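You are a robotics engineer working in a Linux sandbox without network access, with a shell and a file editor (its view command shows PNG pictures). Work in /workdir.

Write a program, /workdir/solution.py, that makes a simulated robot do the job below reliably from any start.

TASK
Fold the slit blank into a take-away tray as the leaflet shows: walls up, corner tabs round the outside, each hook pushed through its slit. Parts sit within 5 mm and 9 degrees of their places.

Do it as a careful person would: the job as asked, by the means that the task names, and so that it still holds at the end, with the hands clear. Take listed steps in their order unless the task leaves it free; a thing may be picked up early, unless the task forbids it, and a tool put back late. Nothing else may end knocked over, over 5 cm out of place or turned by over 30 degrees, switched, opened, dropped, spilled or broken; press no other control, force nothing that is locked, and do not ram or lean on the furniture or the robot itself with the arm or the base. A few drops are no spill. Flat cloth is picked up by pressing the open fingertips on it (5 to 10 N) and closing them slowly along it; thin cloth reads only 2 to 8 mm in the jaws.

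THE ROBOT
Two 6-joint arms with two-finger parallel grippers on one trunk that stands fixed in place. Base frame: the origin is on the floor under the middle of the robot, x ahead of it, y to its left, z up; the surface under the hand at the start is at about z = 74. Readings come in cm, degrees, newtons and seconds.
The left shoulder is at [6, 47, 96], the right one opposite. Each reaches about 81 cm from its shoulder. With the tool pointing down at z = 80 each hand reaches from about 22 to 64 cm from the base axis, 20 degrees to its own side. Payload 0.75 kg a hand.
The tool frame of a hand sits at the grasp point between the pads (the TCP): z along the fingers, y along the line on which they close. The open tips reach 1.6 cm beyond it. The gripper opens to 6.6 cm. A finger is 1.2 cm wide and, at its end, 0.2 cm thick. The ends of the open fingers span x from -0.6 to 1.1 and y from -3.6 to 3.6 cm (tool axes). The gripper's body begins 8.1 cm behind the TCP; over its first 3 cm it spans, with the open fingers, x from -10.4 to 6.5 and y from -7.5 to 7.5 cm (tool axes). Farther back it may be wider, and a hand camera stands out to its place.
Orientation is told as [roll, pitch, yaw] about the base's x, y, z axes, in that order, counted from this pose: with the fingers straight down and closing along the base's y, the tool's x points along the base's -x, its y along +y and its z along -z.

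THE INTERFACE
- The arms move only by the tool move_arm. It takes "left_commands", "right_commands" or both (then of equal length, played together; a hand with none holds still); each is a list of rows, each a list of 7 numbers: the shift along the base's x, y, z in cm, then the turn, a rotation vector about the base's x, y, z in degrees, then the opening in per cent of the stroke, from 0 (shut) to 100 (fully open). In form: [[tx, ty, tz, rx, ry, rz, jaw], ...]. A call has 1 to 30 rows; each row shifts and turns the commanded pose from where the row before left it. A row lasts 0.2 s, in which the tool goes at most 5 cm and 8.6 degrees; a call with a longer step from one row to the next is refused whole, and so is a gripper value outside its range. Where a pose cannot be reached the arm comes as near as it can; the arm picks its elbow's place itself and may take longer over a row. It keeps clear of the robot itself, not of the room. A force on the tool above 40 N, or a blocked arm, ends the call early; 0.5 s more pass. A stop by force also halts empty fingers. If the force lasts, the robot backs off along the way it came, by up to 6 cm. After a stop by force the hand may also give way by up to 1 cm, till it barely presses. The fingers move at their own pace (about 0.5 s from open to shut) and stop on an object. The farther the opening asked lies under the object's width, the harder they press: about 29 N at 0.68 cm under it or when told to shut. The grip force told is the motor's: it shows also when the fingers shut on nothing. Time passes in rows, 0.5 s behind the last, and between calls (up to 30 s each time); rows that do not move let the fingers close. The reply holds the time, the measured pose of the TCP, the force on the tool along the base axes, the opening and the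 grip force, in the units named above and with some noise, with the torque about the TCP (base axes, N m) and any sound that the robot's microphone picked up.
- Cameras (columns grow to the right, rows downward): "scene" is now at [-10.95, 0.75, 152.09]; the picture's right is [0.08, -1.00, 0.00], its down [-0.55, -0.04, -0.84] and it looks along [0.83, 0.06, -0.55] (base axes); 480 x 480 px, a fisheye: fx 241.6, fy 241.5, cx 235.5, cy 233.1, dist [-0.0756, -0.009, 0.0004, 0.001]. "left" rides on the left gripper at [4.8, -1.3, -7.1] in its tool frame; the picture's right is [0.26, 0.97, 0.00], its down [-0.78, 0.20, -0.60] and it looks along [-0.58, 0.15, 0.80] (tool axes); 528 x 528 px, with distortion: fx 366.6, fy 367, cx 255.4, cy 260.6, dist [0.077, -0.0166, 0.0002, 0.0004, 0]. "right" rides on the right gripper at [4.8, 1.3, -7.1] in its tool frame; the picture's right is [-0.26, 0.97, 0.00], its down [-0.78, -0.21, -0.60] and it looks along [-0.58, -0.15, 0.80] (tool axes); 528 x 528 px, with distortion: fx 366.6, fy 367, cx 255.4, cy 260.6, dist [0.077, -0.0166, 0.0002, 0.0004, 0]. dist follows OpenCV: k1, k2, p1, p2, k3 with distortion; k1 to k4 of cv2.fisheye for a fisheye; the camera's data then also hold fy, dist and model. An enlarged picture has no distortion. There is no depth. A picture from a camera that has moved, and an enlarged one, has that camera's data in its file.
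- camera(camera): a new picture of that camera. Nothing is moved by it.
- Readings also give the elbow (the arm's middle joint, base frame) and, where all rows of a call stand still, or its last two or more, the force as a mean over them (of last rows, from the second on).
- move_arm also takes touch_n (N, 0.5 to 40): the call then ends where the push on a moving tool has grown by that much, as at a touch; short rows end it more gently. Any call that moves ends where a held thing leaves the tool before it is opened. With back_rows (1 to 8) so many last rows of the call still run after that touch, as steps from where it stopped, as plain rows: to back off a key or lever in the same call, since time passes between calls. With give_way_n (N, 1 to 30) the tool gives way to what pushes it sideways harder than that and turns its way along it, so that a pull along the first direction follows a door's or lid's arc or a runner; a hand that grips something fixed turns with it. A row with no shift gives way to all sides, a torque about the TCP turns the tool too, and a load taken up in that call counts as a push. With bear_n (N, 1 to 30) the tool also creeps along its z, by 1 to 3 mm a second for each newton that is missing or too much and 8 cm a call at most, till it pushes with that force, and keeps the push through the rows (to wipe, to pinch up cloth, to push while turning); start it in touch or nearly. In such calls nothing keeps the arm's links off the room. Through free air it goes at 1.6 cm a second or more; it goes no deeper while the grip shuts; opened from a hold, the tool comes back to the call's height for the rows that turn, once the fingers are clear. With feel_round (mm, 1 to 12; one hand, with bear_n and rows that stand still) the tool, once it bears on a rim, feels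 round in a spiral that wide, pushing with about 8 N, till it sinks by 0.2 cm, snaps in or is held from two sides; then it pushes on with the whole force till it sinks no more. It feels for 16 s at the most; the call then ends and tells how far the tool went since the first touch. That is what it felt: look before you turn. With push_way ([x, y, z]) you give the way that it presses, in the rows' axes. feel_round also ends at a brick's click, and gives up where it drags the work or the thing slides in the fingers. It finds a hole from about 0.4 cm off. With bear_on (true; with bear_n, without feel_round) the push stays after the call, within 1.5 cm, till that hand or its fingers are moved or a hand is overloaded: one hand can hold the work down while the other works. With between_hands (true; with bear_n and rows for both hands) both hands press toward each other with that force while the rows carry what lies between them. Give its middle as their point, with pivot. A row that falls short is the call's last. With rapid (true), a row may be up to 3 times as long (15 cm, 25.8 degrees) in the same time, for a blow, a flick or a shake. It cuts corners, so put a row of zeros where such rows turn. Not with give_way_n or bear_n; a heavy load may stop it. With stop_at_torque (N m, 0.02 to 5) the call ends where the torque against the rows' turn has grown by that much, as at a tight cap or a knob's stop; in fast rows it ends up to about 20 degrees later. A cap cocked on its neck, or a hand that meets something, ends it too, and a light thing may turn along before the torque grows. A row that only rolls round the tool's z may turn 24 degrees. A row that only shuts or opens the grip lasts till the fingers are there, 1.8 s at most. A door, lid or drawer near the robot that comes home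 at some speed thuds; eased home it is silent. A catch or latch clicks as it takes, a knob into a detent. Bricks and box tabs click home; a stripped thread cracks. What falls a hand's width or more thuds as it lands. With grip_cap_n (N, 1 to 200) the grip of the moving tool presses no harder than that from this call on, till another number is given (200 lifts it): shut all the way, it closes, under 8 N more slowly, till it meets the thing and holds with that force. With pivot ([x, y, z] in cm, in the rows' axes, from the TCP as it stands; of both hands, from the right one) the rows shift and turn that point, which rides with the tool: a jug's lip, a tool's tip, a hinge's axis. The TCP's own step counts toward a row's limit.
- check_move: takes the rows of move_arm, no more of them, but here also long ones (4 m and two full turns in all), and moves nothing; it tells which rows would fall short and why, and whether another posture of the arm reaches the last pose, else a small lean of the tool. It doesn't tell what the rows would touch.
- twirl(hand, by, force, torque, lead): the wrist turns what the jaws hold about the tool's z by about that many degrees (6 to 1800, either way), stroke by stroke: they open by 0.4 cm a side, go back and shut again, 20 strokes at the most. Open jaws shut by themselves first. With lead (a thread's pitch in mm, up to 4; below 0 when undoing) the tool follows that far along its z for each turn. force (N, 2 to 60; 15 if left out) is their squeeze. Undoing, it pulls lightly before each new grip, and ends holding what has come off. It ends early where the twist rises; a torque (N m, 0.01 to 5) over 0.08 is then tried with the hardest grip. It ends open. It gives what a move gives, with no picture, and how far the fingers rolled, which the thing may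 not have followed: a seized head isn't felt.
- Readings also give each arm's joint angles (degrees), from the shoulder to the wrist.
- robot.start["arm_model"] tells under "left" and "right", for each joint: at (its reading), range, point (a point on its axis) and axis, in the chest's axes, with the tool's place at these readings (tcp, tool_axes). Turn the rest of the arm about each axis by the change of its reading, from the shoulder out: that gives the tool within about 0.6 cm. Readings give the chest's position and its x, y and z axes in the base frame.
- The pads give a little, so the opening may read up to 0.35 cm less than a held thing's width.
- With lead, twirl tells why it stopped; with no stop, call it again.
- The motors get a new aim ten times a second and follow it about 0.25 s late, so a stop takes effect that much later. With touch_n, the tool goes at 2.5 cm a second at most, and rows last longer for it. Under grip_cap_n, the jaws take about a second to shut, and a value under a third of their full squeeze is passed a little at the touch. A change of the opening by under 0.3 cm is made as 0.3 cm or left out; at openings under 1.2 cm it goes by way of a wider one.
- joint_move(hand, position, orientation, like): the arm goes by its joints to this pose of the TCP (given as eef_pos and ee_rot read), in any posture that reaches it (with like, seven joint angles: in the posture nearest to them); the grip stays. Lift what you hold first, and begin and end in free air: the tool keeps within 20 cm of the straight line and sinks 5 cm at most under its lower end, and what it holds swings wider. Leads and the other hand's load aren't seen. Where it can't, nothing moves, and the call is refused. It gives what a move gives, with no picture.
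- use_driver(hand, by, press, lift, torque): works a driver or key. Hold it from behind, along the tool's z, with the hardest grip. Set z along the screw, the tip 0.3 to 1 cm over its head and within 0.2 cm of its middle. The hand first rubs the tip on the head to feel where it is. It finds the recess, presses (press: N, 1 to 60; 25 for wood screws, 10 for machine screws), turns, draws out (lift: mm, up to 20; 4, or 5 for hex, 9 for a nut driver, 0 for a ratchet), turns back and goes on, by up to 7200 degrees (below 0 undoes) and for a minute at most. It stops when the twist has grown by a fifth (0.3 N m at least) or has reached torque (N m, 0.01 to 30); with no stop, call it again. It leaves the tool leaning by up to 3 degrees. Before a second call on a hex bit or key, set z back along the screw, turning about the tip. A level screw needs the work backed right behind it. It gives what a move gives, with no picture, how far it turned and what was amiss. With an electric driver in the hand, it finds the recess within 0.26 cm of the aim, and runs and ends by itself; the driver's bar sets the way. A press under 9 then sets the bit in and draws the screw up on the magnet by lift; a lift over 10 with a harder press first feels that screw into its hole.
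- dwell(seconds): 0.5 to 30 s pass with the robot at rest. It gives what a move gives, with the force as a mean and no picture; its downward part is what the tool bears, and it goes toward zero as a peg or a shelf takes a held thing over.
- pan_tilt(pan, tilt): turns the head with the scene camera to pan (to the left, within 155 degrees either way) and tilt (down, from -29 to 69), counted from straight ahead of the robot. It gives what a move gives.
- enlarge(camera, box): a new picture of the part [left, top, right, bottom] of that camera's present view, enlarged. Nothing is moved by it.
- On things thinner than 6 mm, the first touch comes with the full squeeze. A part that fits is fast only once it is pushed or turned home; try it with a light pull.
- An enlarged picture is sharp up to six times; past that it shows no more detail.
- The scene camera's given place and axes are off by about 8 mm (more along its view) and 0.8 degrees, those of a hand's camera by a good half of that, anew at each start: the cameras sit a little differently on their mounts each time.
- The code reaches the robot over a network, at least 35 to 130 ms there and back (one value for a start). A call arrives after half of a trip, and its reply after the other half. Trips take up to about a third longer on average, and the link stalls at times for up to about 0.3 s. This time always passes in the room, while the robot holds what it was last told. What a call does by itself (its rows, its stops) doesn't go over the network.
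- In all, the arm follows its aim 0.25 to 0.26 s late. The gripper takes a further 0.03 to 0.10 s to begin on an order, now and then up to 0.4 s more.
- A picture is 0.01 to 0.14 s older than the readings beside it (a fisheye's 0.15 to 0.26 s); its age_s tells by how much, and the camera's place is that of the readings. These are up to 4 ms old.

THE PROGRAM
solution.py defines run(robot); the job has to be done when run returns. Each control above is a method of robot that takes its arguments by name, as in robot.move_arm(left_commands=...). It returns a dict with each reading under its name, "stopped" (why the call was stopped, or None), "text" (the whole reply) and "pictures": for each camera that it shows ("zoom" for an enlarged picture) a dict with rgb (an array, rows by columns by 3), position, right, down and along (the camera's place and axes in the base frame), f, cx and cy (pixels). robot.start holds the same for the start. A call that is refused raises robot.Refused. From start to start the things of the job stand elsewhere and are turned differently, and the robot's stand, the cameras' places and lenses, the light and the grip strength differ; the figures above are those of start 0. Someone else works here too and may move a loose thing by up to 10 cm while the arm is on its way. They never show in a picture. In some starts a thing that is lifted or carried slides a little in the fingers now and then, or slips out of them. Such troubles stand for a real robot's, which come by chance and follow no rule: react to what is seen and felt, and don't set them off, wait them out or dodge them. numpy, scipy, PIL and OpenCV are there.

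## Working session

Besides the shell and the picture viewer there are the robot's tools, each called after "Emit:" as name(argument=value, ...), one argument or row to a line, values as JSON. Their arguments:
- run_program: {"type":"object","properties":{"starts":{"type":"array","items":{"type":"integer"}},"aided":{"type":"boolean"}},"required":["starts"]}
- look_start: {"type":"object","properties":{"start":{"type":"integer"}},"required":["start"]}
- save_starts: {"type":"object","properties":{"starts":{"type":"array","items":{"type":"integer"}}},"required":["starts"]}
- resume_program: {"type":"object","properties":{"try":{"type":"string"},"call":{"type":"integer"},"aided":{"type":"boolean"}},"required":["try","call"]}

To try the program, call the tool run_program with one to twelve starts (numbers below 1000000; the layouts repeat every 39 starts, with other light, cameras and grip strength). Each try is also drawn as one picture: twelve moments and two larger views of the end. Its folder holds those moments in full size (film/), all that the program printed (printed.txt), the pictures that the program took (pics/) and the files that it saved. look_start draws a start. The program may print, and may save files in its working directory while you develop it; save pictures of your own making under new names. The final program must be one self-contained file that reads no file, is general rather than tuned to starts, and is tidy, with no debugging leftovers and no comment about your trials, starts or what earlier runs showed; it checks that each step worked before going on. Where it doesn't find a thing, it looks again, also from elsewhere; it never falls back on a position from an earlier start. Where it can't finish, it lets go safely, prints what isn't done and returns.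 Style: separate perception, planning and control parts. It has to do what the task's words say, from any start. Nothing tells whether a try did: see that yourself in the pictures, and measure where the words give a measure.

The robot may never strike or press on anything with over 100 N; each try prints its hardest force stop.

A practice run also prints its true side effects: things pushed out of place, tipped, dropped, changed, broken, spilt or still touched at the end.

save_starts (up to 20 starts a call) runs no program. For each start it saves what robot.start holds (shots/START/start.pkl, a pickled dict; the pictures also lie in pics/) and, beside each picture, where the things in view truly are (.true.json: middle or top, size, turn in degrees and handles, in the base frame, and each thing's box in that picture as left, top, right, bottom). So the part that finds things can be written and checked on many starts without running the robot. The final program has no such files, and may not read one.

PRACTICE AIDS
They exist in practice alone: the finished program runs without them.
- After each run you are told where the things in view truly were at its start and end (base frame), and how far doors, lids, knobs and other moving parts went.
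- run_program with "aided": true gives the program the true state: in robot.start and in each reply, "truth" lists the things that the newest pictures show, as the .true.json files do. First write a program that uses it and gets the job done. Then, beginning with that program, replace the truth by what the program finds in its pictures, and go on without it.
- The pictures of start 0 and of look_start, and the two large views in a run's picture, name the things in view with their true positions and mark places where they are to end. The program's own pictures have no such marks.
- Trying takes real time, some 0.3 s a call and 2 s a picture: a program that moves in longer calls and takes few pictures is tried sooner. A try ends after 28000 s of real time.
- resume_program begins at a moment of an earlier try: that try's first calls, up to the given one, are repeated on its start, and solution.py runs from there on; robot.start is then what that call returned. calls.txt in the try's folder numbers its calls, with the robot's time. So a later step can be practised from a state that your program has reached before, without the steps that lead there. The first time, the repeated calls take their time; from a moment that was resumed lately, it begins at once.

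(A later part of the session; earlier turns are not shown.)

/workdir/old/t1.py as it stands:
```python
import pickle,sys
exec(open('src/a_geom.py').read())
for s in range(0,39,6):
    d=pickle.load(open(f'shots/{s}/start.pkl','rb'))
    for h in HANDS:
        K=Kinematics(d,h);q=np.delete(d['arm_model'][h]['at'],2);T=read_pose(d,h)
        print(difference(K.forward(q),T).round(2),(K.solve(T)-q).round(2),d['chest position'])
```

```bash
cd /workdir && cat src/e_room.py src/g_ctrl.py t1.py build.sh
```

```text
# ---------------------------------------------------------------- perception: the table from the head camera

LEAFLET_WIDTH, LEAFLET_DEPTH, LEAFLET_HEIGHT = 42.0, 19.3, 26.5


def leaflet_points(across, up):
    """A grid on the leaflet's face, across from -1 to 1 and up from 0 to 1; y points away from the reader."""
    return np.array([(a * LEAFLET_WIDTH / 2, (h - 1) * LEAFLET_DEPTH / 2, h * LEAFLET_HEIGHT) for a in across for h in up])


def grid(*axes):
    return np.stack(np.meshgrid(*axes, indexing="ij"), axis=-1).reshape(-1, len(axes))


def look_up(image, view, places, points):
    """The image's values at these points of a thing, for each of its places; zero outside the picture."""
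    uv = np.clip(np.rint(view.pixels(apply(on_table(places), points))).astype(int) + 1, 0, len(image) + 1)
    return np.pad(image, 1)[uv[..., 1], uv[..., 0]]


def narrow_down(score, place, step, finest):
    """Climbs from a place (x, y, heading) to the best one nearby, in ever smaller steps."""
    while True:
        places = place + grid(*[np.arange(-3, 4)] * 3) * vec(1, 1, 2.5) * step
        scores = score(places, step)
        place = places[scores >= scores.max() - 1e-4].mean(axis=0)
        if step <= finest:
            return scores.max(), place
        step /= 2


def seek(score, places, finest):
    """The best of these places after narrowing down the few most likely ones, and its score."""
    scores = np.concatenate([score(part, 2.0) for part in np.array_split(places, len(places) // 4000 + 1)])
    results = []
    for _ in range(4):
        start = places[scores.argmax()]
        results.append(narrow_down(score, start, 1.0, finest))
        scores[(np.abs(places - start) < (5, 5, 15)).all(axis=1)] = -np.inf
    return max(results, key=lambda result: result[0])


def leaflet_score(view):
    """Rates places of the leaflet by how its rim steps from white paper down to what lies around."""
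    shade = np.log(view.picture.grey + 10)
    shown = (view.hidden == 0).astype(np.float32)
    paper = shown * ~view.table * (1 - 0.7 * view.card)

    def score(places, step):
        count = 5 if step > 1 else 12
        rims = []
        for inset in (0.8 * step + 0.12, -0.8 * step - 0.12):
            a, h = 1 - 2 * inset / LEAFLET_WIDTH, inset / LEAFLET_HEIGHT
            rims.append(np.vstack([leaflet_points(np.linspace(-0.9, 0.9, 2 * count), [h]),
                                   leaflet_points(np.linspace(-0.9, 0.9, count), [1 - h]),
                                   leaflet_points([-a, a], np.linspace(0.08, 0.9, count))]))
        inner, outer = (look_up(shade, view, places, rim) for rim in rims)
        weight = look_up(paper, view, places, rims[0]) * look_up(shown, view, places, rims[1])
        return (np.tanh((inner - outer) / 0.35) * weight).mean(axis=1)

    return score


def find_leaflet(view):
    """The leaflet's place (x, y, heading), or None."""
    places = grid(np.arange(44, 90, 2.0), np.arange(-50, 51, 2.0), np.arange(-150, -29, 6.0))
    score, place = seek(leaflet_score(view), places, 0.25)
    return place if score > 0.18 else None


def find_blank(view, belief):
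    """The place (x, y, heading) at which the blank, folded as believed, covers most card and least table, or None."""
    frames = fold(belief.x[belief.ANGLES])
    points = [grid(np.linspace(-14, 14, 5), np.linspace(-10, 10, 4), [CARD])]
    for flap in FLAPS:
        rim = PANELS[flap].rims[0]
        points.append(apply(frames[flap], rim + (rim.mean(axis=0) - rim).clip(-0.4, 0.4)))
    points = np.vstack(points)
    image = cv2.GaussianBlur(view.card.astype(np.float32) - view.table, (0, 0), 1.5)

    def score(places, step):
        return look_up(image, view, places, points[::4] if step > 1 else points).mean(axis=1)

    heading = belief.place()[2]
    places = grid(np.arange(16, 62, 3.0), np.arange(-42, 43, 3.0), heading + np.arange(-90, 90, 10.0))
    best, place = seek(score, places, 0.25)
    return place if best > 0.25 else None


def find_table(view):
    """Points that span the part of the table top that is seen."""
    xs, ys = np.arange(15.0, 75), np.arange(-55.0, 56)
    points = grid(xs, ys, [0])
    top = look_up(view.table, view, [(0, 0, 0)], points).reshape(len(xs), len(ys)).astype(np.uint8)
    return points[cv2.morphologyEx(top, cv2.MORPH_OPEN, np.ones((3, 3), np.uint8)).ravel() > 0, :2]


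def sight_plate(belief, picture):
    """Corrects the head camera's pose by the front edge of the robot's own plate."""
    points = np.array([(PLATE_FRONT, y, PLATE_TOP) for y in np.arange(-30, 31, 2.0)])

    def pixels(x):
        return picture.pixels(apply(inverse(belief.camera("scene", picture, x=x)), points))

    uv = pixels(belief.x)
    reach = 3 * picture.focal[1] / np.linalg.norm(picture.pose[:3, 3] - points.mean(axis=0))
    offset, height = best_step(*steps_along(np.log(picture.grey + 10), uv, np.tile(vec(0, 1), (len(uv), 1)), reach))
    good = (height > 0.15) & picture.inside(uv + np.outer(offset, (0, 1)))
    if good.sum() < 8:
        return False
    good &= np.abs(offset - np.median(offset[good])) < reach / 6
    J = np.column_stack([(pixels(belief.x + 0.01 * e) - uv)[:, 1] / 0.01 for e in np.eye(len(belief.x))])
    belief.observe(J[good], offset[good], reach / 6)
    return True


# ---------------------------------------------------------------- control

class Trouble(Exception):
    """A step could not be done."""


class Arm:
    """One arm's readings and command, with the sag and the play that lie between the two."""
    SAG = vec(0, 1.19, 1.2, 4, 4, 4)                    # degrees per metre of lever
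    PLAY = vec(0.16, 0.25, 0.39, 0.16, 0.16, 0.12)      # degrees, without load
    PLAY_BY_LOAD = vec(0, 0.65, 0, 0, 0, 0)             # degrees per metre of lever
    STIFFNESS = vec(1.1, 4.2, 4.2, 3.0, 3.0, 3.0)       # N m per degree
    STILL = vec(0.04, 0.06, 0.06, 0.05, 0.05, 0.1)      # degrees: a smaller step is left out

    def __init__(self, start, hand):
        self.hand, self.kinematics = hand, Kinematics(start, hand)
        self.joints = np.delete(start[hand + "_joint angles"], 2)
        self.read(start)
        self.goal = self.joints.copy()
        self.aim = self.joints + self.SAG * self.levers(self.joints) + vec(0, 0.27, 0, 0, 0, 0)
        self.heading, self.load = np.zeros(6), np.zeros(6)
        self.jaw = 100.0

    def read(self, reply):
        self.pose = read_pose(reply, self.hand)
        told = np.delete(reply[self.hand + "_joint angles"], 2)
        solved = self.kinematics.solve(self.pose, told)
        self.joints = told if solved is None or np.abs(solved - told).max() > 1.5 else solved
        self.opening = reply[self.hand + "_opening"]
        self.force = np.array(reply[self.hand + "_wrist_force"])

    def levers(self, joints):
        """The levers (m) at which the weights of the upper arm, the forearm and the hand hang on each joint."""
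        T, points, axes = self.kinematics.chain(joints)
        rise = [np.cross(axes, p - points)[:, 2] / 100 for p in (points[2], points[3], T[:3, 3])]
        return rise[0] * (np.arange(6) < 2) + rise[1] * (np.arange(6) < 3) + 0.5 * rise[2]

    def load_for(self, force, point):
        """By how much the aims must lie beyond the joints for this point of the tool to push with this force."""
        T, points, axes = self.kinematics.chain(self.joints)
        return np.cross(axes, apply(T, point) - points) @ force / 100 / self.STIFFNESS

    def aims_for(self, path, load, free):
        """Joint aims that lead the joints through these angles in spite of their sag and play."""
        aims, at = [], self.joints if free else self.goal
        loaded = (np.abs(load) > 0.5 * self.PLAY) & (np.arange(6) != 1)
        growing = np.abs(load) > np.abs(self.load) + 0.2 * self.PLAY
        self.heading = np.where(loaded & growing, np.sign(load), self.heading)
        for k, joints in enumerate(path):
            against = loaded & ((joints - at) * load < 0) & (self.heading * load > 0)
            moving = np.abs(joints - at) > np.where(against, 0.6 * self.PLAY, self.STILL)
            self.heading = np.where(moving, np.sign(joints - at), self.heading)
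            at = np.where(moving, joints, at)
            levers = self.levers(at)
            aims.append(at + self.SAG * levers + self.heading * (self.PLAY + self.PLAY_BY_LOAD * np.abs(levers))
                        + self.load + (load - self.load) * (k + 1) / len(path))
        self.load, self.goal = load, at
        return aims

    def aim_at(self, joints, load, heading):
        levers = self.levers(joints)
        self.goal, self.load, self.heading = joints, load, heading
        return joints + self.SAG * levers + heading * (self.PLAY + self.PLAY_BY_LOAD * np.abs(levers)) + load

    def learn(self, before, gain=0.5):
        """After a move that nothing held up: where a joint came to rest tells where its aim truly lies."""
        moved = np.abs(self.joints - before) > 2 * self.STILL
        short = (self.goal - self.joints) * self.heading > 0
        self.aim = self.aim + gain * np.clip(self.joints - self.goal, -1, 1) * (moved | short)


class Rig:
    """Moves the hands to true poses, as far as the belief knows the readings' errors."""

    def __init__(self, robot):
        self.robot = robot
        self.arms = {hand: Arm(robot.start, hand) for hand in HANDS}
        self.belief = Belief({hand: arm.kinematics for hand, arm in self.arms.items()})
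        self.reply = robot.start
        self.sounds = []

    def tool(self, hand):
        return self.belief.tool(hand, self.arms[hand].joints)

    def joints_for(self, hand, T, near=None):
        arm = self.arms[hand]
        joints = arm.kinematics.solve(T, arm.joints if near is None else near)
        if joints is None:
            raise Trouble("the %s hand cannot reach" % hand)
        return joints - self.belief.x[self.belief.ERRORS[hand]]

    def take(self, reply):
        self.reply = reply
        for arm in self.arms.values():
            arm.read(reply)
        return reply

    def rows(self, hand, aims, jaws):
        arm = self.arms[hand]
        poses = [arm.kinematics.forward(q) for q in [arm.aim] + aims]
        return [[*map(float, difference(b, a)), float(jaw)] for a, b, jaw in zip(poses, poses[1:], jaws)]

    def split(self, aims, jaws):
        """The same aims with others put in where a step is too long for one row."""
        steps = np.array([[max(np.linalg.norm(row[:3]) / 4.0, np.linalg.norm(row[3:6]) / 7.5)
                           for row in self.rows(hand, aims[hand], jaws[hand])] for hand in aims])
        counts = np.maximum(1, np.ceil(steps.max(axis=0))).astype(int)
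        finer = {hand: [a + (b - a) * (k + 1) / n for a, b, n in zip([self.arms[hand].aim] + path, path, counts)
                        for k in range(n)] for hand, path in aims.items()}
        return finer, {hand: list(np.repeat(jaws[hand], counts)) for hand in aims}

    def send(self, aims, jaws, **options):
        """Plays joint aims (lists of equal length by hand); tells whether they ran to their end."""
        aims, jaws = self.split(aims, jaws)
        count = len(next(iter(aims.values())))
        for first in range(0, count, 30):
            part = slice(first, first + 30)
            commands = {hand + "_commands": self.rows(hand, aims[hand][part], jaws[hand][part]) for hand in aims}
            reply = self.take(self.robot.move_arm(**commands, **options))
            cut = bool(reply["stopped"]) or "out of reach" in reply["text"]
            for hand in aims:
                arm = self.arms[hand]
                arm.aim, arm.jaw = aims[hand][part][-1], jaws[hand][part][-1]
                if cut:
                    arm.aim, arm.goal, arm.load = arm.joints.copy(), arm.joints.copy(), np.zeros(6)
            if cut:
                print("CUT", reply["stopped"], [l for l in reply["text"].split("\n") if "reach" in l])
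                return False
        return True

    def follow(self, hand, poses, opening=None, speed=2.5, spin=6.0, free=True, force=(0, 0, 0), point=TIP, **options):
        """Leads the tool through these poses, at most so many cm and degrees a row."""
        arm = self.arms[hand]
        at, path = self.tool(hand) if free else self.belief.tool(hand, arm.goal), []
        for T in poses:
            d = difference(T, at)
            count = int(max(1, np.ceil(np.linalg.norm(d[:3]) / speed), np.ceil(np.linalg.norm(d[3:]) / spin)))
            for k in range(1, count + 1):
                path.append(self.joints_for(hand, between(at, T, k / count), path[-1] if path else None))
            at = T
        jaw = arm.jaw if opening is None else np.clip(100 * opening / STROKE, 0, 100)
        before = arm.joints
        done = self.send({hand: arm.aims_for(path, arm.load_for(force, point), free)}, {hand: [jaw] * len(path)}, **options)
        if done and free:
            arm.learn(before)
        return done

    def settle(self, hand, T, within=0.08, tries=5, **options):
        for _ in range(tries):
            self.follow(hand, [T], **options)
            miss = apply(self.tool(hand), TIP) - apply(T, TIP)
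            if np.linalg.norm(miss) < within:
                break
        return miss

    def lean(self, hand, force, point=TIP, driving=(1,), travel=0.0, rows=3, **options):
        """Pushes with this force from where the tool is; the driving joints first go on by travel (cm)."""
        arm = self.arms[hand]
        load = arm.load_for(force, point)
        heading = np.sign(load) * np.isin(np.arange(6), driving)
        rate = np.radians(np.abs(load) * arm.STIFFNESS * 100 / np.linalg.norm(force))
        joints = arm.joints + heading * travel / max(1e-6, np.abs(heading) @ rate)
        start, aim = arm.aim, arm.aim_at(joints, load, heading)
        return self.send({hand: [start + (aim - start) * (k + 1) / rows for k in range(rows)]},
                         {hand: [arm.jaw] * rows}, **options)

    def creep(self, hand, point, spots, forces):
        """Leads a point of the tool through these spots by waist and wrist alone, which have little play."""
        arm = self.arms[hand]
        joints, heading, aims = arm.joints.copy(), arm.heading * vec(1, 0, 0, 1, 1, 1), []
        light = [0, 3, 4, 5]
        for spot, force in zip(spots, forces):
            before = joints.copy()
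            for _ in range(2):
                T, points, axes = arm.kinematics.chain(joints + self.belief.x[self.belief.ERRORS[hand]])
                J = np.radians(np.cross(axes, apply(T, point) - points))[light]
                joints[light] += np.linalg.lstsq(np.vstack([J.T, 0.002 * axes[light].T]),
                                                 np.r_[spot - apply(T, point), 0, 0, 0], rcond=None)[0]
            load = arm.load_for(force, point)
            heading = np.where(np.abs(joints - before) > 0.02, np.sign(joints - before), heading)
            heading[0] = np.sign(load[0]) if abs(load[0]) > arm.PLAY[0] else heading[0]
            aims.append(arm.aim_at(joints.copy(), load, heading))
        return self.send({hand: aims}, {hand: [arm.jaw] * len(aims)})

    def shift(self, hand, step, count=1, **options):
        """Shifts the command itself, without regard to play: for pressing and letting up."""
        arm = self.arms[hand]
        T = arm.kinematics.forward(arm.aim)
        aims = [arm.kinematics.solve(nudged(T, np.r_[np.asarray(step) * k / count, 0, 0, 0]), arm.aim)
                for k in range(1, count + 1)]
        return self.send({hand: aims}, {hand: [arm.jaw] * count}, **options)

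    def grip(self, hand, opening, **options):
        arm = self.arms[hand]
        return self.send({hand: [arm.aim]}, {hand: [float(np.clip(100 * opening / STROKE, 0, 100))]}, **options)

    def rest(self, seconds=0.5):
        self.take(self.robot.dwell(seconds=seconds))
from lib import *
import pickle,json,time
np.set_printoptions(precision=1,suppress=True,linewidth=200)
out={}
for n in range(39):
    st=pickle.load(open(f'shots/{n}/start.pkl','rb'));p=Picture(st['pictures']['scene']);t0=time.time()
    T={t['name']:t for t in json.load(open(f'shots/{n}/pics/000_scene.true.json'))['things']}
    B=Belief({h:Kinematics(st,h) for h in HANDS});q={h:np.delete(st[h+'_joint angles'],2) for h in HANDS};w={h:6.6 for h in HANDS}
    ok=sight_plate(B,p)
    v=View(B,p,'scene',q,w);l=find_leaflet(v);sc=leaflet_score(v)([l],.25) if l is not None else 0
    v=View(B,p,'scene',q,w,l);b=find_blank(v,B);tb=find_table(v)
    tr=lambda k:np.r_[T[k]['centre'][:2],T[k]['yaw']] if k in T else None
    e=lambda a,k:None if a is None else a if tr(k) is None else wrap(a-tr(k),180)
    print(n,ok,'leaflet',e(l,'tray leaflet'),'%.2f'%np.ravel(sc)[0],'blank',e(b,'slit tray blank'),'%.1fs'%(time.time()-t0))
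    bt=tr('slit tray blank');bt[2]=wrap(bt[2]+90,180)-90
    out[n]=(bt,l if tr('tray leaflet') is None else tr('tray leaflet'),tb)
pickle.dump(out,open('layouts.pkl','wb'))
#!/bin/bash
# usage: build.sh experiment.py
cat src/[a-z]_*.py > lib.py
cat lib.py "$@" > solution.py
```

```bash
cd /workdir && sed -n 1,120p exp_common.py
```

```text
import pickle,re
from PIL import Image, ImageDraw
np.set_printoptions(precision=2,suppress=True,linewidth=200)
def overlay(fit):
    im=fit.picture.rgb.copy()
    if not hasattr(fit,'uv'): return im
    for u,h,c,l in zip(fit.uv,fit.hit,fit.on_card,fit.lit):
        col=((0,255,255) if c else (0,255,0)) if h else ((255,0,0) if l else (120,120,120))
        cv2.circle(im,(int(u[0]*16),int(u[1]*16)),14,col,-1,cv2.LINE_AA,4)
    return im
def true_things(truth):
    return {t['name'][16:]:t for t in truth if t['name'].startswith('slit')}
def flap_of(name,t,B):
    p=apply(inverse(B),t['pivot']);sx,sy=int(np.sign(p[0])),int(np.sign(p[1]))
    return ('end',sx) if 'end wall' in name else ('side',sy) if 'side wall' in name else ('tab',sx,sy) if 'tab' in name else ('hook',sx,sy)
NAMES={}
for sx,a in((1,'right'),(-1,'left')):
    NAMES[a+' end wall']=('end',sx)
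    for sy,b in((1,'back'),(-1,'front')):
        NAMES[b+' side wall']=('side',sy);NAMES[f'{b} {a} corner tab']=('tab',sx,sy);NAMES[f'{b} {a} hook']=('hook',sx,sy)
SHORT={f:f[0][0].upper()+''.join('+' if k>0 else '-' for k in f[1:]) for f in FLAPS}
class Counted:
    def __init__(s,r): s.r=r;s.n=0;s.start=r.start;s.Refused=r.Refused
    def __getattr__(s,k):
        f=getattr(s.r,k)
        def g(**a):
            s.n+=1;r=f(**a)
            for l in r.get('text','').split('\n'):
                if re.search('sound|click|thud|crack|heard',l,re.I): print('SOUND',s.n,l)
            return r
        return g
class Lab(Rig):
    def __init__(s,robot,start=None):
        super().__init__(Counted(robot));s.n=0;s.true={};s.place=None;s.log=[]
    def check(s,tag=''):
        d={k:v for k,v in s.__dict__.items() if k not in('robot','belief','arms','scene','reply')}
        d['B']={k:v for k,v in s.belief.__dict__.items() if k!='kinematics'}
        d['A']={h:{k:v for k,v in a.__dict__.items() if k!='kinematics'} for h,a in s.arms.items()}
        d['start']={k:v for k,v in s.robot.start.items() if k!='pictures'}
        pickle.dump(d,open(f'ck{s.robot.n}.pkl','wb'));print('== checkpoint',tag,s.robot.n)
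    @classmethod
    def resume(c,robot,run,n):
        import glob
        d=pickle.load(open(glob.glob(f'/workdir/runs/{run}*/ck{n}.pkl')[0],'rb'))
        R=Counted(robot);R.start=d.pop('start');s=c(R);s.robot.n=n
        s.belief.__dict__.update(d.pop('B'))
        for h,a in d.pop('A').items(): s.arms[h].__dict__.update(a)
        s.__dict__.update(d);s.n=0;return s
    def send(s,aims,jaws,**o):
        d=super().send(aims,jaws,**o)
        for h in aims:
            a=s.arms[h];s.log.append((h,d,a.aim.copy(),a.joints.copy(),a.force.copy(),np.array(s.reply[h+'_torque'])))
        return d
    def setup(s):
        st=s.robot.start
        for h in HANDS:
            p=Picture(st['pictures'][h]);s.belief.mounts[h]=find_camera_mount(p,inverse(read_pose(st,h))@p.pose,6.6)
        b=true_things(st['truth'])[''];yaw=b['yaw']-180*(b['yaw']>0)
        s.belief.forget(s.belief.PLACE,[*b['centre'][:2],74,0,0,yaw],[.05,.05,.02,.02,.02,.4])
        s.moved={h:s.arms[h].joints for h in HANDS}
    def note(s,r):
        T=true_things(r.get('truth',[]))
        if '' in T: s.place=(T['']['centre'],T['']['yaw'],T['']['tilt'])
        new={NAMES[k]:t['now'] for k,t in T.items() if k};s.true.update(new);s.new=new
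    def tt(s): return ' '.join(f'{SHORT[f]}={a:.0f}' for f,a in s.new.items() if abs(a)>.5)+' '+str(s.place)
    def save(s,im,t):
        im=Image.fromarray(im);d=ImageDraw.Draw(im);d.rectangle([0,12,6*len(t)+4,24],fill=(0,0,0));d.text((2,12),t,fill=(255,255,0));im.save(f'v{s.n:03d}.png');s.n+=1
    def look(s,h,tag='',fit=True,use_truth=True):
        r=s.robot.camera(camera=h);s.note(r);B=s.belief;p=Picture(r['pictures'][h]);q=s.arms[h].joints
        if not fit:
            tag and print(tag,s.tt());s.save(p.rgb,tag+' '+s.tt());return
        if use_truth:
            for f,a in s.new.items(): B.forget([B.index(f)],a,.5)
        d=np.abs(q-s.moved[h]).max();s.moved[h]=q
        Ji=np.linalg.inv(s.arms[h].kinematics.jacobian(q));k=min(1,.15+d/40);e=B.ERRORS[h]
        B.P[np.ix_(e,e)]+=Ji@np.diag((k*vec(.3,.3,.3,1,1,1))**2)@Ji.T
        T0=s.tool(h);F=EdgeFit(B,p,h,q).run()
        if F.count>20 and F.share>.5: F.accept()
        print(tag,h,F.count,'%.2f'%F.share,'corr',difference(s.tool(h),T0),'tip',s.tipb(h),s.tt())
        s.save(overlay(F),tag+' '+s.tt());return F
    def spy(s,P,tag='',half=22):
        if not hasattr(s,'scene'): s.scene=Picture(s.robot.camera(camera='scene')['pictures']['scene'])
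        u,v=s.scene.pixels(apply(inverse(s.scene.pose),[P]))[0]
        r=s.robot.enlarge(camera='scene',box=[int(u-half),int(v-half),int(u+half),int(v+half)]);s.note(r)
        print(tag,s.tt());s.save(r['pictures']['zoom']['rgb'],tag+' '+s.tt())
    def tipb(s,h,y=0): return apply(inverse(s.belief.blank())@s.tool(h),TIP+vec(0,y,0))
    def at(s,p,z,y,point=TIP):
        """tool pose in blank frame: point at p, tool z and y as given"""
        z=unit(z);y=unit(np.asarray(y,float)-z*np.dot(y,z));R=np.column_stack([np.cross(y,z),y,z])
        return s.belief.blank()@pose(R,np.asarray(p,float)-R@point)
    def dump(s,name='state.pkl'):
        B=s.belief
        pickle.dump(dict(x=B.x,P=B.P,mounts=B.mounts,arms={h:{k:v for k,v in a.__dict__.items() if k!='kinematics'} for h,a in s.arms.items()},moved=s.moved,log=s.log),open(name,'wb'))
S=lambda a:np.sin(np.radians(a));C=lambda a:np.cos(np.radians(a))
def press(L,h,force=17,step=.3,show=True):
    for k in range(12):
        L.shift(h,(0,0,-step),2)
        if L.arms[h].force[2]>force: break
    if show: print('press',k,L.tipb(h),L.arms[h].force)
class Scoop:
    """crease point c (blank frame), outward direction o, radius r"""
    def __init__(s,L,h,c,o,r,tilt,show=False):
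        s.L,s.h,s.c,s.o,s.r,s.a,s.show=L,h,vec(*c),vec(*o),r,tilt,show
        s.side=np.cross(UP,s.o);s.z=-S(tilt)*s.o-C(tilt)*UP
        s.sg=1 if h=='right' else -1
        s.y=-s.sg*s.o;s.pt=TIP+vec(0,-s.sg*3.3,0);s.arm=L.arms[h]
    def T(s,d,z,v=0): return s.L.at(s.c+d*s.o+z*UP+v*s.side,s.z,s.y,s.pt)
    def tip(s):
        p=apply(inverse(s.L.belief.blank())@s.L.tool(s.h),s.pt)-s.c
        return vec(p@s.o,p[2],p@s.side)
    def F(s,fd,fz): return s.L.belief.blank()[:3,:3]@(fd*s.o+fz*UP)
    def st(s,t):
        if s.show: print('   ',t,s.tip(),s.L.belief.blank()[:3,:3].T@s.arm.force)
    def go(s,d,z,v=0,fd=0,fz=0,**o): s.L.follow(s.h,[s.T(d,z,v)],force=s.F(fd,fz),point=s.pt,**o)
    def approach(s,gap=.3):
        L=s.L
        s.go(s.r+1.5,1.6,opening=6.6);L.rest();L.look(s.h)
        s.go(s.r+gap,.9);s.go(s.r+gap,.8);L.rest();L.look(s.h)
```

```bash
cd /workdir && sed -n 325,640p exp_common.py
```

```text
    B.x[:2]+=shift[:2];B.loosen([0,1,5],[.3,.3,2]);B.forget([B.index(flap)],85-lean,2)
    return s
def carry(L,h,shift,yaw=0):
    B=L.belief;T0=L.tool(h);c=B.x[:3].copy()
    L.follow(h,[pose(None,(*shift,0))@about(c,UP,yaw)@T0],speed=1,spin=3)
    D=L.tool(h)@inverse(T0);B.x[:2]=apply(D,c)[:2];B.x[5]+=to_rotvec(D[:3,:3])[2];B.loosen([0,1,5],[.3,.3,2])
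class Knee:
    """vertical tool at an upright crease; a along the parent, n inward, z height, spin toward the fold"""
    def __init__(s,L,h,flap,cam=-1): s.L,s.h,s.flap,s.cam,s.arm=L,h,flap,cam,L.arms[h];s.fix()
    def fix(s):
        p=PANELS[s.flap];F=s.L.belief.frames()[p.parent];s.o=apply(F,p.crease)*vec(1,1,0)+vec(0,0,74)
        s.a=unit((F[:3,:3]@p.outward)*vec(1,1,0));n=np.cross(UP,s.a);s.sense=np.sign(n@F[:3,2]);s.n=n*s.sense
    def T(s,a,n,z,spin=0):
        x=s.cam*s.a;R=np.column_stack([x,np.cross(-UP,x),-UP])
        return about(s.o,UP,s.sense*spin)@pose(R,s.o+a*s.a+n*s.n+z*UP-R@TIP)
    def tip(s):
        p=apply(s.L.tool(s.h),TIP)-s.o;return vec(p@s.a,p@s.n,p[2])
    def st(s,t): print('   ',t,s.tip(),'w %.2f'%s.arm.opening,vec(s.arm.force@s.a,s.arm.force@s.n,s.arm.force[2]),s.L.reply[s.h+'_gripper_force'])
    def go(s,a,n,z,spin=0,**o): return s.L.follow(s.h,[s.T(a,n,z,spin)],**o)
    def settle(s,a,n,z,spin=0,**o): return s.L.settle(s.h,s.T(a,n,z,spin),**o)
def twist(L,h,c,top=100):
    s=Knee(L,h,('hook',*c));a=.95
    s.go(a+1,1,7,opening=6.6);L.rest();L.look(h,'far');s.fix()
    s.go(a,0,4.5);L.rest();L.look(h,'near');s.fix()
    s.go(a,0,1.9,opening=3.5);L.rest();L.look(h,'down');s.fix()
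    s.settle(a,0,1.9);s.st('at');L.grip(h,0);s.st('pinched');L.look(h,'pinched',fit=False)
    for lo,hi in ((0,top/2),(top/2,top)):
        L.follow(h,[s.T(a,0,1.9,t) for t in np.linspace(lo,hi,7)[1:]]);s.st('twisted');L.look(h,'twisted',fit=False)
    L.rest(3)
    L.follow(h,[s.T(a,0,1.9,t) for t in np.linspace(top,55,5)[1:]]);L.grip(h,1.5);s.go(a,0,4.5,55)
    s.go(a+.5,0,4.5,opening=6.6);L.rest();L.look(h,'after twist')
def channel(L,h,c,w=1.0,g=.35):
    s=Knee(L,h,('hook',*c));n=g+.08-w/2
    s.go(2.0,n,1.8,opening=3.5);L.rest();L.look(h,'ready');s.fix()
    L.grip(h,w);s.settle(1.7,n,1.8);s.st('start')
    for a in (1.1,.7,.3,-.1,-.5):
        s.go(a,n,1.8,speed=.2);s.st('a %.1f'%a);L.look(h,'a %.1f'%a,fit=False)
    L.grip(h,0);s.st('squeezed');L.look(h,'squeezed',fit=False);L.rest(10);L.look(h,'squeezed',fit=False)
    L.grip(h,3);s.go(-.5,n,4.5);s.go(1.5,0,4.5,opening=6.6);L.rest();L.look(h,'after squeeze')
def edge_lift(L,h,flap,u,v0,v1,cam,cap=4,tops=(5,10,20,30),slack=.16,follow=1.0,press=2,far=True,pics=True):
    """pinch between v0 and v1 at u (blank frame) and turn the flap up"""
    A=L.arms[h];w=abs(v1-v0)+2*slack;v=(v0+v1)/2;y=(0,cam,0)
    T=lambda z:L.at((u,v,z),-UP,y)
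    st=lambda t:print('   ',t,L.tipb(h),'w %.2f'%A.opening,L.belief.blank()[:3,:3].T@A.force,L.reply[h+'_gripper_force'])
    if far: L.follow(h,[T(7)],opening=6.6);L.follow(h,[T(2.5)]);L.rest();L.look(h)
    L.follow(h,[T(1.2)],opening=w);L.rest();L.look(h)
    L.settle(h,T(.7),within=.06);L.follow(h,[T(.4)]);st('over')
    L.lean(h,vec(0,0,-press),travel=L.tipb(h)[2]-.0);st('down')
    L.grip(h,0,grip_cap_n=cap);st('shut')
    if pics: L.look(h,'shut',fit=False)
    A.goal=A.joints.copy();T0=L.tool(h);p=PANELS[flap];B=L.belief.blank();c=apply(B,p.crease);ax=B[:3,:3]@p.axis
    tip=apply(T0,TIP);t0=0
    def P(t):
        q=apply(about(c,ax,t),tip);return about(q,ax,t*follow)@pose(None,q-tip)@T0
    for t1 in tops:
        L.follow(h,[P(t) for t in np.linspace(t0,t1,5)[1:]],free=False,force=vec(0,0,.5));t0=t1;st('to %d'%t1)
        if pics: L.look(h,'lift %d'%t1,fit=False)
        if A.opening<abs(v1-v0)-.8: break
    L.grip(h,w+.5,grip_cap_n=200);T1=L.tool(h);L.follow(h,[pose(None,(0,0,2.5))@T1],free=False);L.rest();L.look(h,'released')
def pinch(L,h,u,v0,v1,cam,cap,far=True,slack=.16,press=2):
    A=L.arms[h];w=abs(v1-v0)+2*slack;v=(v0+v1)/2;y=(0,cam,0)
    T=lambda z:L.at((u,v,z),-UP,y)
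    if far: L.follow(h,[T(7)],opening=6.6);L.follow(h,[T(2.5)]);L.rest();L.look(h)
    L.follow(h,[T(1.2)],opening=w);L.rest();L.look(h)
    L.settle(h,T(.7),within=.06);L.follow(h,[T(.4)]);st(L,h,'over')
    L.lean(h,vec(0,0,-press),travel=L.tipb(h)[2]-.0);st(L,h,'down')
    L.grip(h,0,grip_cap_n=cap);L.rest(1);st(L,h,'shut');A.goal=A.joints.copy()
def st(L,h,t):
    A=L.arms[h];print('   ',t,L.tipb(h),'w %.2f'%A.opening,L.belief.blank()[:3,:3].T@A.force,L.reply[h+'_gripper_force'])
def peek(L,h,tag):
    B=L.belief;x,P=B.x.copy(),B.P.copy();B.loosen([0,1,2,5],[.1,.1,.15,.5]);L.look(h,tag);B.x,B.P=x,P
def wring(L,h,flap,tops,rise=.35,pics=True,least=2.3):
    A=L.arms[h];T0=L.tool(h);p=PANELS[flap];B=L.belief.blank();c=apply(B,p.crease);ax=B[:3,:3]@p.axis;t0=0
    P=lambda t:pose(None,(0,0,rise))@about(c,ax,t)@T0
    L.follow(h,[P(0)],free=False,speed=.08,force=vec(0,0,.3));st(L,h,'risen')
    for t1 in tops:
        L.follow(h,[P(t) for t in np.linspace(t0,t1,int((t1-t0)/2)+1)[1:]],free=False);t0=t1;st(L,h,'to %d'%t1)
        if pics: L.look(h,'wring %d'%t1,fit=False)
        if A.opening<least: break
    return P,t0
def resync(L,h,tag='',doubt=(.3,.3,1.5)):
    """aided: place from truth, then fit"""
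    L.note(L.robot.camera(camera=h));c,yaw,_=L.place;B=L.belief;yaw=B.x[5]+wrap(yaw-B.x[5],180)
    B.forget([0,1,5],[c[0],c[1],yaw],[.1,.1,.5]);return L.look(h,tag)
def pin(L,h,flap,along,cam,a=15,d=1.1,F=16):
    s=Hinge(L,h,flap,along,cam)
    s.go(d,7,a,0,jaw=6.6);L.rest();L.look(h,'pin');s.go(d,2,a,0);s.go(d,.6,a,0)
    L.lean(h,vec(0,0,-3),travel=s.tip()[1]-.1);L.lean(h,vec(0,0,-F));s.st('pinned');return s
def book(L,h,flap,tops,follow=0,pics=True,other=None,least=None,step=1.5,back=0):
    A=L.arms[h];T0=L.tool(h);p=PANELS[flap];B=L.belief.blank();c=apply(B,p.crease);ax=-B[:3,:3]@p.axis;tip=apply(T0,TIP);t0=0;A.goal=A.joints.copy()
    def P(t):
        q=apply(about(c,ax,t),tip);return about(q,ax,t*follow)@pose(None,q-tip)@T0
    for t1 in tops:
        ts=np.linspace(t0,t1,int(abs(t1-t0)/step)+2)[1:]
        if t0==0: ts=np.r_[.2,.4,.7,1,ts[ts>1]]
        ok=L.follow(h,[P(t) for t in ts],free=False,force=vec(0,0,.7));t0=t1;st(L,h,'to %d'%t1)
        if pics: L.look(other or h,'book %d'%t1,fit=False)
        if not ok or (least and A.opening<least): return False
    L.rest(3);L.follow(h,[P(t) for t in np.linspace(t0,back,int(t0/3)+2)[1:]],free=False);st(L,h,'back')
    return True
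def fork(L,h,flap,along,cam,a=0,deep=1.2,pics=True):
    s=Hinge(L,h,flap,along,cam);t0=L.belief.angle(flap);ez=3.79*S(t0)+.08;ed=3.79*C(t0)
    w=5;s.go(ed+.8,6,a,w);L.rest();L.look(h,'fork');t0=L.belief.angle(flap);ez=3.79*S(t0)+.08;ed=3.79*C(t0)
    z=max(.3,ez-deep);hh=(ez-z)/C(a+5);s.go(ed+.8,z+.5,a,w);s.go(ed+.6,z,a,w);s.st('beside')
    def at(t,w):   # the outer finger's face carries the edge
        return s.T(3.79*C(t)-hh*S(a+5)+.08*S(t),3.79*S(t)+.08-hh*C(a+5),a,w)
    gap=lambda t:max(0,hh*np.tan(np.radians(85-a-t))+.16/S(min(90,t+a)))
    w0=min(w,gap(t0)+.3);L.follow(h,[at(t0,w0)],opening=w0,free=False,speed=.3);s.st('caught')
    if pics: L.look(h,'caught',fit=False)
    ts=np.linspace(t0,85-a,9)[1:];A=s.arm;path=[];q=None
    for t in ts: q=L.joints_for(h,pose(None,(0,0,.15))@at(t,gap(t)),q);path.append(q)
    jaws=[100*gap(t)/6.6 if t<75-a else 0 for t in ts]
    aims=A.aims_for(path,np.zeros(6),False)
    for i in (0,4):
        L.send({h:aims[i:i+4]},{h:jaws[i:i+4]});s.st('forked')
        if pics: L.look(h,'forked',fit=False)
    return s
def travel(L,h,T,opening=None):
    A=L.arms[h];q=A.kinematics.solve(T)-L.belief.x[L.belief.ERRORS[h]];q0=A.joints;n=int(np.abs(q-q0).max()/6)+1
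    print('travel',h,q,'margin %.0f'%A.kinematics.margin(q))
    path=[q0+(q-q0)*k/n for k in range(1,n+1)];jaw=A.jaw if opening is None else 100*opening/6.6
    if L.send({h:A.aims_for(path,np.zeros(6),True)},{h:[jaw]*n}): A.learn(q0)
def land(L,h,T,point=TIP,press=2,high=.5,bias=.17,within=.05):
    """T: pose at contact"""
    A=L.arms[h];T=pose(None,(0,0,-bias))@T;p=apply(T,point);r=p-A.kinematics.shoulder;rad=np.hypot(*r[:2]);way=np.r_[r[:2]/rad*-r[2]/rad,1]
    up=lambda k:pose(None,way*k)@T
    L.follow(h,[up(high+.35)]);L.follow(h,[up(high)])
    for k in range(4):
        d=apply(L.tool(h),point)-p;miss=d-way*d[2]
        if np.hypot(*miss[:2])<within: break
        L.follow(h,[up(high+.35)]);L.follow(h,[up(high)])
    print('    land',k,miss)
    L.lean(h,vec(0,0,-press),point,travel=apply(L.tool(h),point)[2]-p[2])
def pinch(L,h,u,v0,v1,cam,cap,far=True,slack=.16,press=2):
    A=L.arms[h];w=abs(v1-v0)+2*slack;v=(v0+v1)/2;y=(0,cam,0)
    T=lambda z:L.at((u,v,z),-UP,y)
    if far: L.follow(h,[T(7)],opening=6.6);L.follow(h,[T(2.5)]);L.rest();L.look(h)
    L.follow(h,[T(1.2)],opening=w);L.rest();L.look(h)
    land(L,h,T(0),press=press);st(L,h,'down')
    L.grip(h,0,grip_cap_n=cap);L.rest(1);st(L,h,'shut');A.goal=A.joints.copy()
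def pin(L,h,flap,along,cam,a=15,d=1.1,F=16):
    s=Hinge(L,h,flap,along,cam)
    s.go(d,7,a,0,jaw=6.6);s.go(d,2,a,0,jaw=6.6);L.rest();L.look(h,'pin')
    L.grip(h,0);land(L,h,s.T(d,.16,a,0),within=.3);L.lean(h,vec(0,0,-F));s.st('pinned');return s
def book(L,h,flap,tops,follow=0,pics=True,other=None,least=None,step=1.5,back=0,dwell=3):
    A=L.arms[h];T0=L.tool(h);p=PANELS[flap];B=L.belief.blank();c=apply(B,p.crease);ax=-B[:3,:3]@p.axis;tip=apply(T0,TIP);t0=0;A.goal=A.joints.copy()
    def P(t):
        q=apply(about(c,ax,t),tip);return about(q,ax,t*follow)@pose(None,q-tip)@T0
    ok=True
    for t1 in tops:
        ts=np.linspace(t0,t1,int(abs(t1-t0)/step)+2)[1:]
        if t0==0: ts=np.r_[.2,.4,.7,1,ts[ts>1]]
        ok=L.follow(h,[P(t) for t in ts],free=False,force=vec(0,0,.7));t0=t1;st(L,h,'to %d'%t1)
        if pics: L.look(other,'book %d'%t1,fit=False)
        if not ok or (least and A.opening<least): break
    L.rest(dwell);T=L.tool(other);L.follow(other,[T@pose(None,(0,0,-1))],free=False,speed=.3);L.follow(other,[T@pose(None,(0,0,-7))],opening=6.6)
    L.follow(h,[P(t) for t in np.linspace(t0,back,int(t0/3)+2)[1:]],free=False);st(L,h,'back')
    return ok
def truth_place(L,h,tag=''):
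    L.look(h,tag,fit=False);c,yaw,_=L.place;B=L.belief;yaw=B.x[5]+wrap(yaw-B.x[5],180)
    B.forget([0,1,5],[c[0],c[1],yaw],[.1,.1,.5])
    for f,a in L.new.items(): B.forget([B.index(f)],a,.5)
def regrip(L,h,flap,along,cam,zt=1.7):
    s=Hinge(L,h,flap,along,cam);p=apply(inverse(s.frame())@L.tool(h),TIP)
    L.follow(h,[s.T(.05,max(p[2],2.9),0,0)],free=False,speed=.3,spin=3);L.rest(2);s.st('upright')
    L.grip(h,1.3);L.follow(h,[s.T(.2,zt,0,0)],speed=.4);L.grip(h,0);s.st('regripped');return s
def vclamp(L,h,flap,along,cam,zf=1.7,pics=False,look=True):
    s=Hinge(L,h,flap,along,cam);A=s.arm;t0=L.belief.angle(flap)
    if look:
        L.follow(h,[s.T(3.79*C(t0)*.6,6,0,0)],opening=6.6);L.rest();L.look(h,'clamp');t0=L.belief.angle(flap)
    zE=lambda t:3.79*S(t)+.08
    z0=float(np.clip(zE(t0)-1.6,.15,zf));h0=zE(t0)-z0
    def state(t):
        z=min(zf,zE(t)-h0);inner=(z-.08)/np.tan(np.radians(t))-.08/S(t);outer=3.79*C(t)+.08*S(t)-.094*(zE(t)-z)
        return (inner+outer)/2,z,outer-inner
    d,z,w=state(t0);w0=min(6.6,max(w,0)+1.6);print('    clamp from %.0f'%t0,d,z,w)
    L.follow(h,[s.T(d,zE(t0)+1,0,0)],opening=w0);L.follow(h,[s.T(d,z+.4,0,0)]);L.follow(h,[s.T(d,z,0,0)]);s.st('beside')
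    ts=np.linspace(t0,max(t0,84),10);path=[];q=None;jaws=[]
    for t in ts:
        d,z,w=state(t);q=L.joints_for(h,s.T(d,z,0,0),q);path.append(q);jaws.append(100*w/6.6 if w>.5 else 0)
    aims=A.aims_for(path,np.zeros(6),False)
    for i,j in ((0,1),(1,4),(4,7),(7,10)) if pics else ((0,1),(1,10)):
        L.send({h:aims[i:j]},{h:jaws[i:j]});s.st('closing')
        if pics: L.look(h,'closing',fit=False)
    if A.opening<.05 or A.opening>.4: raise Trouble('no clamp')
    return s
def overfold(L,h,flap,along,cam,top=160,a=12,r=2.9,dwell=2,w=6.59,pics=True):
    s=Hinge(L,h,flap,along,cam);t0=L.belief.angle(flap)
    s.go(3.79*C(t0)+1.2,6,a,w);L.rest();L.look(h,'before overfold');t0=L.belief.angle(flap)
    def spot(t):
        if t<90-a-6:
            deep=1.1;return 3.79*C(t)+.08*S(t)-deep*S(a+5),max(.3,3.79*S(t)+.08-deep*C(a+5))
        return r*C(t)+.08*S(t),.08+r*S(t)-.08*C(t)
    d,z=spot(t0);s.go(3.79*C(t0)+1.0,z+.8,a,w);s.go(d+1.0,z,a,w);s.st('beside')
    R=s.frame()[:3,:3]
    for lo,hi in ((t0,90),(90,top)):
        L.follow(h,[s.T(*spot(t),a,w) for t in np.linspace(lo,hi,int((hi-lo)/6)+2)],free=False,point=s.pt(w),force=R@vec(-S(hi),0,C(hi))*2.5);s.st('to %d'%hi)
        if hi==top: L.rest(dwell)
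        if pics: L.look(h,'at %d'%hi,fit=False)
    L.follow(h,[s.T(*spot(t),a,w) for t in np.linspace(top,75,8)]+[s.T(2,5.5,a,w)],free=False);L.rest();L.look(h,'released',fit=False)
    for f,x in L.new.items(): L.belief.forget([L.belief.index(f)],x,.5)
    return s
def unclamp(L,h):
    L.grip(h,4.5);T=L.tool(h);L.follow(h,[pose(None,(0,0,5))@T],free=False);L.grip(h,6.6)
def shove(L,h,flap,along,cam,top=88,a=20,pre=.7,w=6.59,pics=True,dwell=1):
    s=Hinge(L,h,flap,along,cam);t0=L.belief.angle(flap)
    s.go(3.79*C(t0)+1.2,6,a,w);s.go(3.79*C(t0)+1.2,2.5,a,w);L.rest();L.look(h,'before shove');t0=L.belief.angle(flap)
    def spot(t):
        ez=3.79*S(t)+.08;z=max(.2,ez-1.4);deep=(ez-z)/C(a+5)
        if t<85-a: return 3.79*C(t)+.08*S(t)-deep*S(a+5)-np.interp(t,[30,60],[pre,0]),z
        return z/np.tan(np.radians(t))+.08,z
    d,z=spot(t0);s.go(3.79*C(t0)+.8,z+.6,a,w);s.go(d+pre+.6,z,a,w);s.st('beside')
    R=s.frame()[:3,:3]
    for lo,hi in ((t0,t0+1),(t0+1,35),(35,60),(60,top)):
        L.follow(h,[s.T(*spot(t),a,w) for t in np.linspace(lo,hi,int((hi-lo)/5)+2)],free=False,speed=.3,point=s.pt(w),force=R@vec(-S(hi),0,C(hi))*2.5);s.st('to %d'%hi)
        if hi==top: L.rest(dwell)
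        if pics: L.look(h,'at %d'%hi,fit=False)
    L.follow(h,[s.T(*spot(t),a,w) for t in np.linspace(top,45,5)]+[s.T(4,5.5,a,w)],free=False);L.rest();L.look(h,'released',fit=False)
    for f,x in L.new.items(): L.belief.forget([L.belief.index(f)],x,.5)
    return s
def lclamp(L,h,flap,along,cam,lean=15,deep=2.6,pics=False,look=True):
    s=Hinge(L,h,flap,along,cam);A=s.arm;t0=L.belief.angle(flap)
    if look:
        L.follow(h,[s.T(3.79*C(t0)*.6,6,0,0)],opening=6.6);L.rest();L.look(h,'clamp');t0=L.belief.angle(flap)
    lean=lean*np.clip((45-t0)/20,0,1)
    h0=min(deep,(3.79*S(t0)+.08-.08*C(t0)-.15)/C(lean+5))
    def state(t):
        a=lean*np.clip((65-t)/25,0,1);hh=h0+(deep-h0)*np.clip((t-max(t0,40))/max(1,80-max(t0,40)),0,1)
        y=vec(C(a),-S(a));up=vec(S(a),C(a));E=vec(3.79*C(t)+.08*S(t),3.79*S(t)+.08-.08*C(t))
        w=hh/np.tan(np.radians(t+a))+.16/S(t+a)-.094*hh;p=E-hh*up-.094*hh*y-max(w,0)/2*y
        return p[0],p[1],a,w
    d,z,a,w=state(t0);w0=min(6.6,max(w,0)+1.4);print('    clamp from %.0f'%t0,vec(d,z,a,w))
    L.follow(h,[s.T(d,3.79*S(t0)+1.5,a,0)],opening=w0);L.follow(h,[s.T(d,z+.6,a,0)]);L.follow(h,[s.T(d,z+.7*S(a),a,0)]);s.st('beside')
    ts=np.linspace(t0,max(t0,84),14);path=[];q=None;jaws=[]
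    for t in ts:
        d,z,a,w=state(t);q=L.joints_for(h,s.T(d,z,a,0),q);path.append(q);jaws.append(100*(w-.35)/6.6 if w>.5 else 0)
    aims=A.aims_for(path,np.zeros(6),False)
    for i,j in ((0,1),(1,4),(4,8),(8,14)) if pics else ((0,1),(1,14)):
        L.send({h:aims[i:j]},{h:jaws[i:j]});s.st('closing')
        if pics: L.look(h,'closing',fit=False)
    if A.opening<.05 or A.opening>.5: raise Trouble('no clamp')
    return s
def curl(L,h,c,w=1.45,r=.72,zt=1.7,top=122,pics=True,dwell=0):
    s=Knee(L,h,('hook',*c));D=2.6-zt
    def T(e,sp,w,extra=0):
        K=vec(r*C(e)+(.08+extra)*S(e),r*S(e)-(.08+extra)*C(e));a=vec(C(sp),S(sp));n=vec(-S(sp),C(sp))
        p=K+a*(.5+.2*D)-n*(w/2+.094*D)
        return s.T(p@a,p@n,zt,sp)
    e0=L.belief.angle(s.flap)
    L.follow(h,[pose(None,(0,0,2))@T(e0,-25,w,.6)],opening=w);L.follow(h,[T(e0,-25,w,.6)]);L.rest();L.look(h,'ready');s.fix()
    L.settle(h,T(e0,-25,w,.25),within=.06);s.st('start')
    sp=lambda e:np.interp(e,[90,125],[-25,-12])
    for lo,hi in ((e0,90),(90,top)):
        L.follow(h,[T(e,sp(e),w) for e in np.linspace(lo,hi,5)],free=False,force=-1.5*s.a);s.st('to %d'%hi)
        if pics: L.look(h,'to %d'%hi,fit=False)
    L.follow(h,[T(e,np.interp(e,[top,180],[-12,0]),np.interp(e,[top,180],[w,0])) for e in np.linspace(top,180,4)[1:]],free=False,opening=0,grip_cap_n=15,force=-1*s.a);s.st('squeezed')
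    if dwell: L.rest(dwell)
    if pics: L.look(h,'squeezed',fit=False)
    L.grip(h,3,grip_cap_n=200);s.go(0,0,4.5,free=False);s.go(1.5,0,3,opening=6.6);L.rest();L.look(h,'after squeeze')
def tuck(L,h,c,cam,dv=1.7,zt=1.7,pics=True):
    s=Hinge(L,h,('end',c[0]),c[0]*c[1]*(10.9-dv),cam);t0=L.belief.angle(('tab',*c));A=s.arm
    w=5.5;L.follow(h,[s.T(-1+w/2,7,0,0)],opening=w);L.rest();L.look(h,'over tuck')
    L.follow(h,[s.T(-1+w/2,zt,0,0)]);L.rest();L.look(h,'down')
    for w in (3.2,2.6,2,1.4,.9,0):
        L.follow(h,[s.T(-.15+max(w,.5)/2,zt,0,0)],opening=w,free=False);s.st('w %.1f'%w)
        if pics: L.look(h,'w %.1f'%w,fit=False)
    L.grip(h,4);L.follow(h,[s.T(1,5,0,0)],free=False);L.rest();L.look(h,'released',fit=False)
def tabtwist(L,h,c,top=65,a=2.0):
    s=Knee(L,h,('tab',*c));t0=L.belief.angle(s.flap)
    s.go(a,0,5,t0,opening=2.5);L.rest();L.look(h,'near');s.fix()
    s.settle(a,0,2.4,t0);L.grip(h,0);s.st('pinched')
    L.follow(h,[s.T(a,0,2.4,t) for t in np.linspace(t0,top,8)[1:]]);s.st('twisted');L.look(h,'twisted',fit=False);return s
def tuck(L,h,c,r=2.35,zt=2.2,w=5,pics=True):
    s=Knee(L,h,('tab',*c),cam=1);D=3.6-zt;t0=L.belief.angle(s.flap)
    def T(t,w,extra=0):
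        sp=90-(90-t)*.45;K=vec(r*C(t)+(.08+extra)*S(t),r*S(t)-(.08+extra)*C(t));a=vec(C(sp),S(sp));n=vec(-S(sp),C(sp))
        p=K-a*(.5+.2*D)+n*(w/2+.094*D*(t<80))
        return s.T(p@a,p@n,zt,sp)
    travel(L,h,pose(None,(0,0,4))@T(t0,w,.7),opening=w);L.rest();L.look(h,'over');s.fix()
    L.follow(h,[T(t0,w,.7)]);L.rest();L.look(h,'ready');s.fix()
    lo=t0
    for hi in (65,75,82,90):
        L.follow(h,[T(t,w) for t in np.linspace(lo,hi,5)],free=False);s.st('to %d'%hi);lo=hi
        if pics: L.look(h,'to %d'%hi,fit=False)
    A=s.arm;ws=np.linspace(w,.45,8)[1:];aims=A.aims_for([L.joints_for(h,T(90,x)) for x in ws],np.zeros(6),False)
    L.send({h:aims},{h:[100*x/6.6*(x>.5) for x in ws]});s.st('pinched');L.look(h,'pinched',fit=False)
    L.grip(h,4);L.follow(h,[pose(None,(0,0,2.5))@T(90,0)],free=False);L.rest();L.look(h,'released',fit=False)
def tiltwall(L,h,flap,deg):
    p=PANELS[flap];B=L.belief.blank();c=apply(B,p.crease);ax=B[:3,:3]@p.axis;T=L.tool(h);L.arms[h].goal=L.arms[h].joints.copy()
    L.follow(h,[about(c,ax,t)@T for t in np.linspace(0,deg,int(abs(deg)/4)+2)[1:]],free=False)
def tiltpinch(L,hc,h,k,along,cam,beta=42,zt=1.2,pics=True,low=None):
    B=L.belief;flap=('side',k);p=PANELS[flap];T=B.blank();ax=T[:3,:3]@p.axis;A=L.arms[h]
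    low=apply(T,(0,-k*(low or 10.9),0));T0=L.tool(hc);L.arms[hc].goal=L.arms[hc].joints.copy()
    L.follow(hc,[about(low,ax,t)@T0 for t in np.linspace(0,beta,15)[1:]],free=False);st(L,hc,'tilted')
    D=L.tool(hc)@inverse(T0);s=Hinge(L,h,flap,along,cam);F0=s.frame();F=pose(F0[:3,:3],apply(D,F0[:3,3]));s.frame=lambda:F
    zE=lambda t:3.79*S(t)+.08
    def state(t):
        inner=(zt-.08)/np.tan(np.radians(t))-.08/S(t);outer=3.79*C(t)+.08*S(t)-.094*(zE(t)-zt)
        return (inner+outer)/2,outer-inner
    d,w=state(beta);travel(L,h,s.T(d,7,0,0),opening=6.6);L.rest();L.look(h,'over',fit=False)
    L.follow(h,[s.T(d,zt+.4,0,0)]);L.follow(h,[s.T(d,zt,0,0)]);s.st('beside');L.rest();L.look(h,'beside',fit=False)
    path=[];q=None;jaws=[]
    for t in np.linspace(beta,86,8):
        d,w=state(t);q=L.joints_for(h,s.T(d,zt,0,0),q);path.append(q);jaws.append(100*w/6.6 if w>.5 else 0)
    aims=A.aims_for(path,np.zeros(6),False)
    for i,j in ((0,1),(1,8)):
        L.send({h:aims[i:j]},{h:jaws[i:j]});s.st('closing');L.look(h,'closing',fit=False)
    print(L.reply['text'])
    L.grip(hc,2.5);L.follow(hc,[L.tool(hc)@pose(None,(0,0,-4))],free=False);L.look(hc,'let go',fit=False)
    L.follow(hc,[pose(None,(0,0,16))@T0],opening=6.6)
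    P=L.tool(h);c=F[:3,3]
    L.follow(h,[pose(None,apply(about(low,ax,-t),c)-c)@P for t in np.linspace(0,beta,15)[1:]],free=False,force=vec(0,0,-2));s.frame=lambda:F0;s.st('lowered');L.look(hc,'lowered',fit=False)
    L.lean(h,vec(0,0,-4),travel=.3);s.st('pressed');truth_place(L,hc,'pressed')
```

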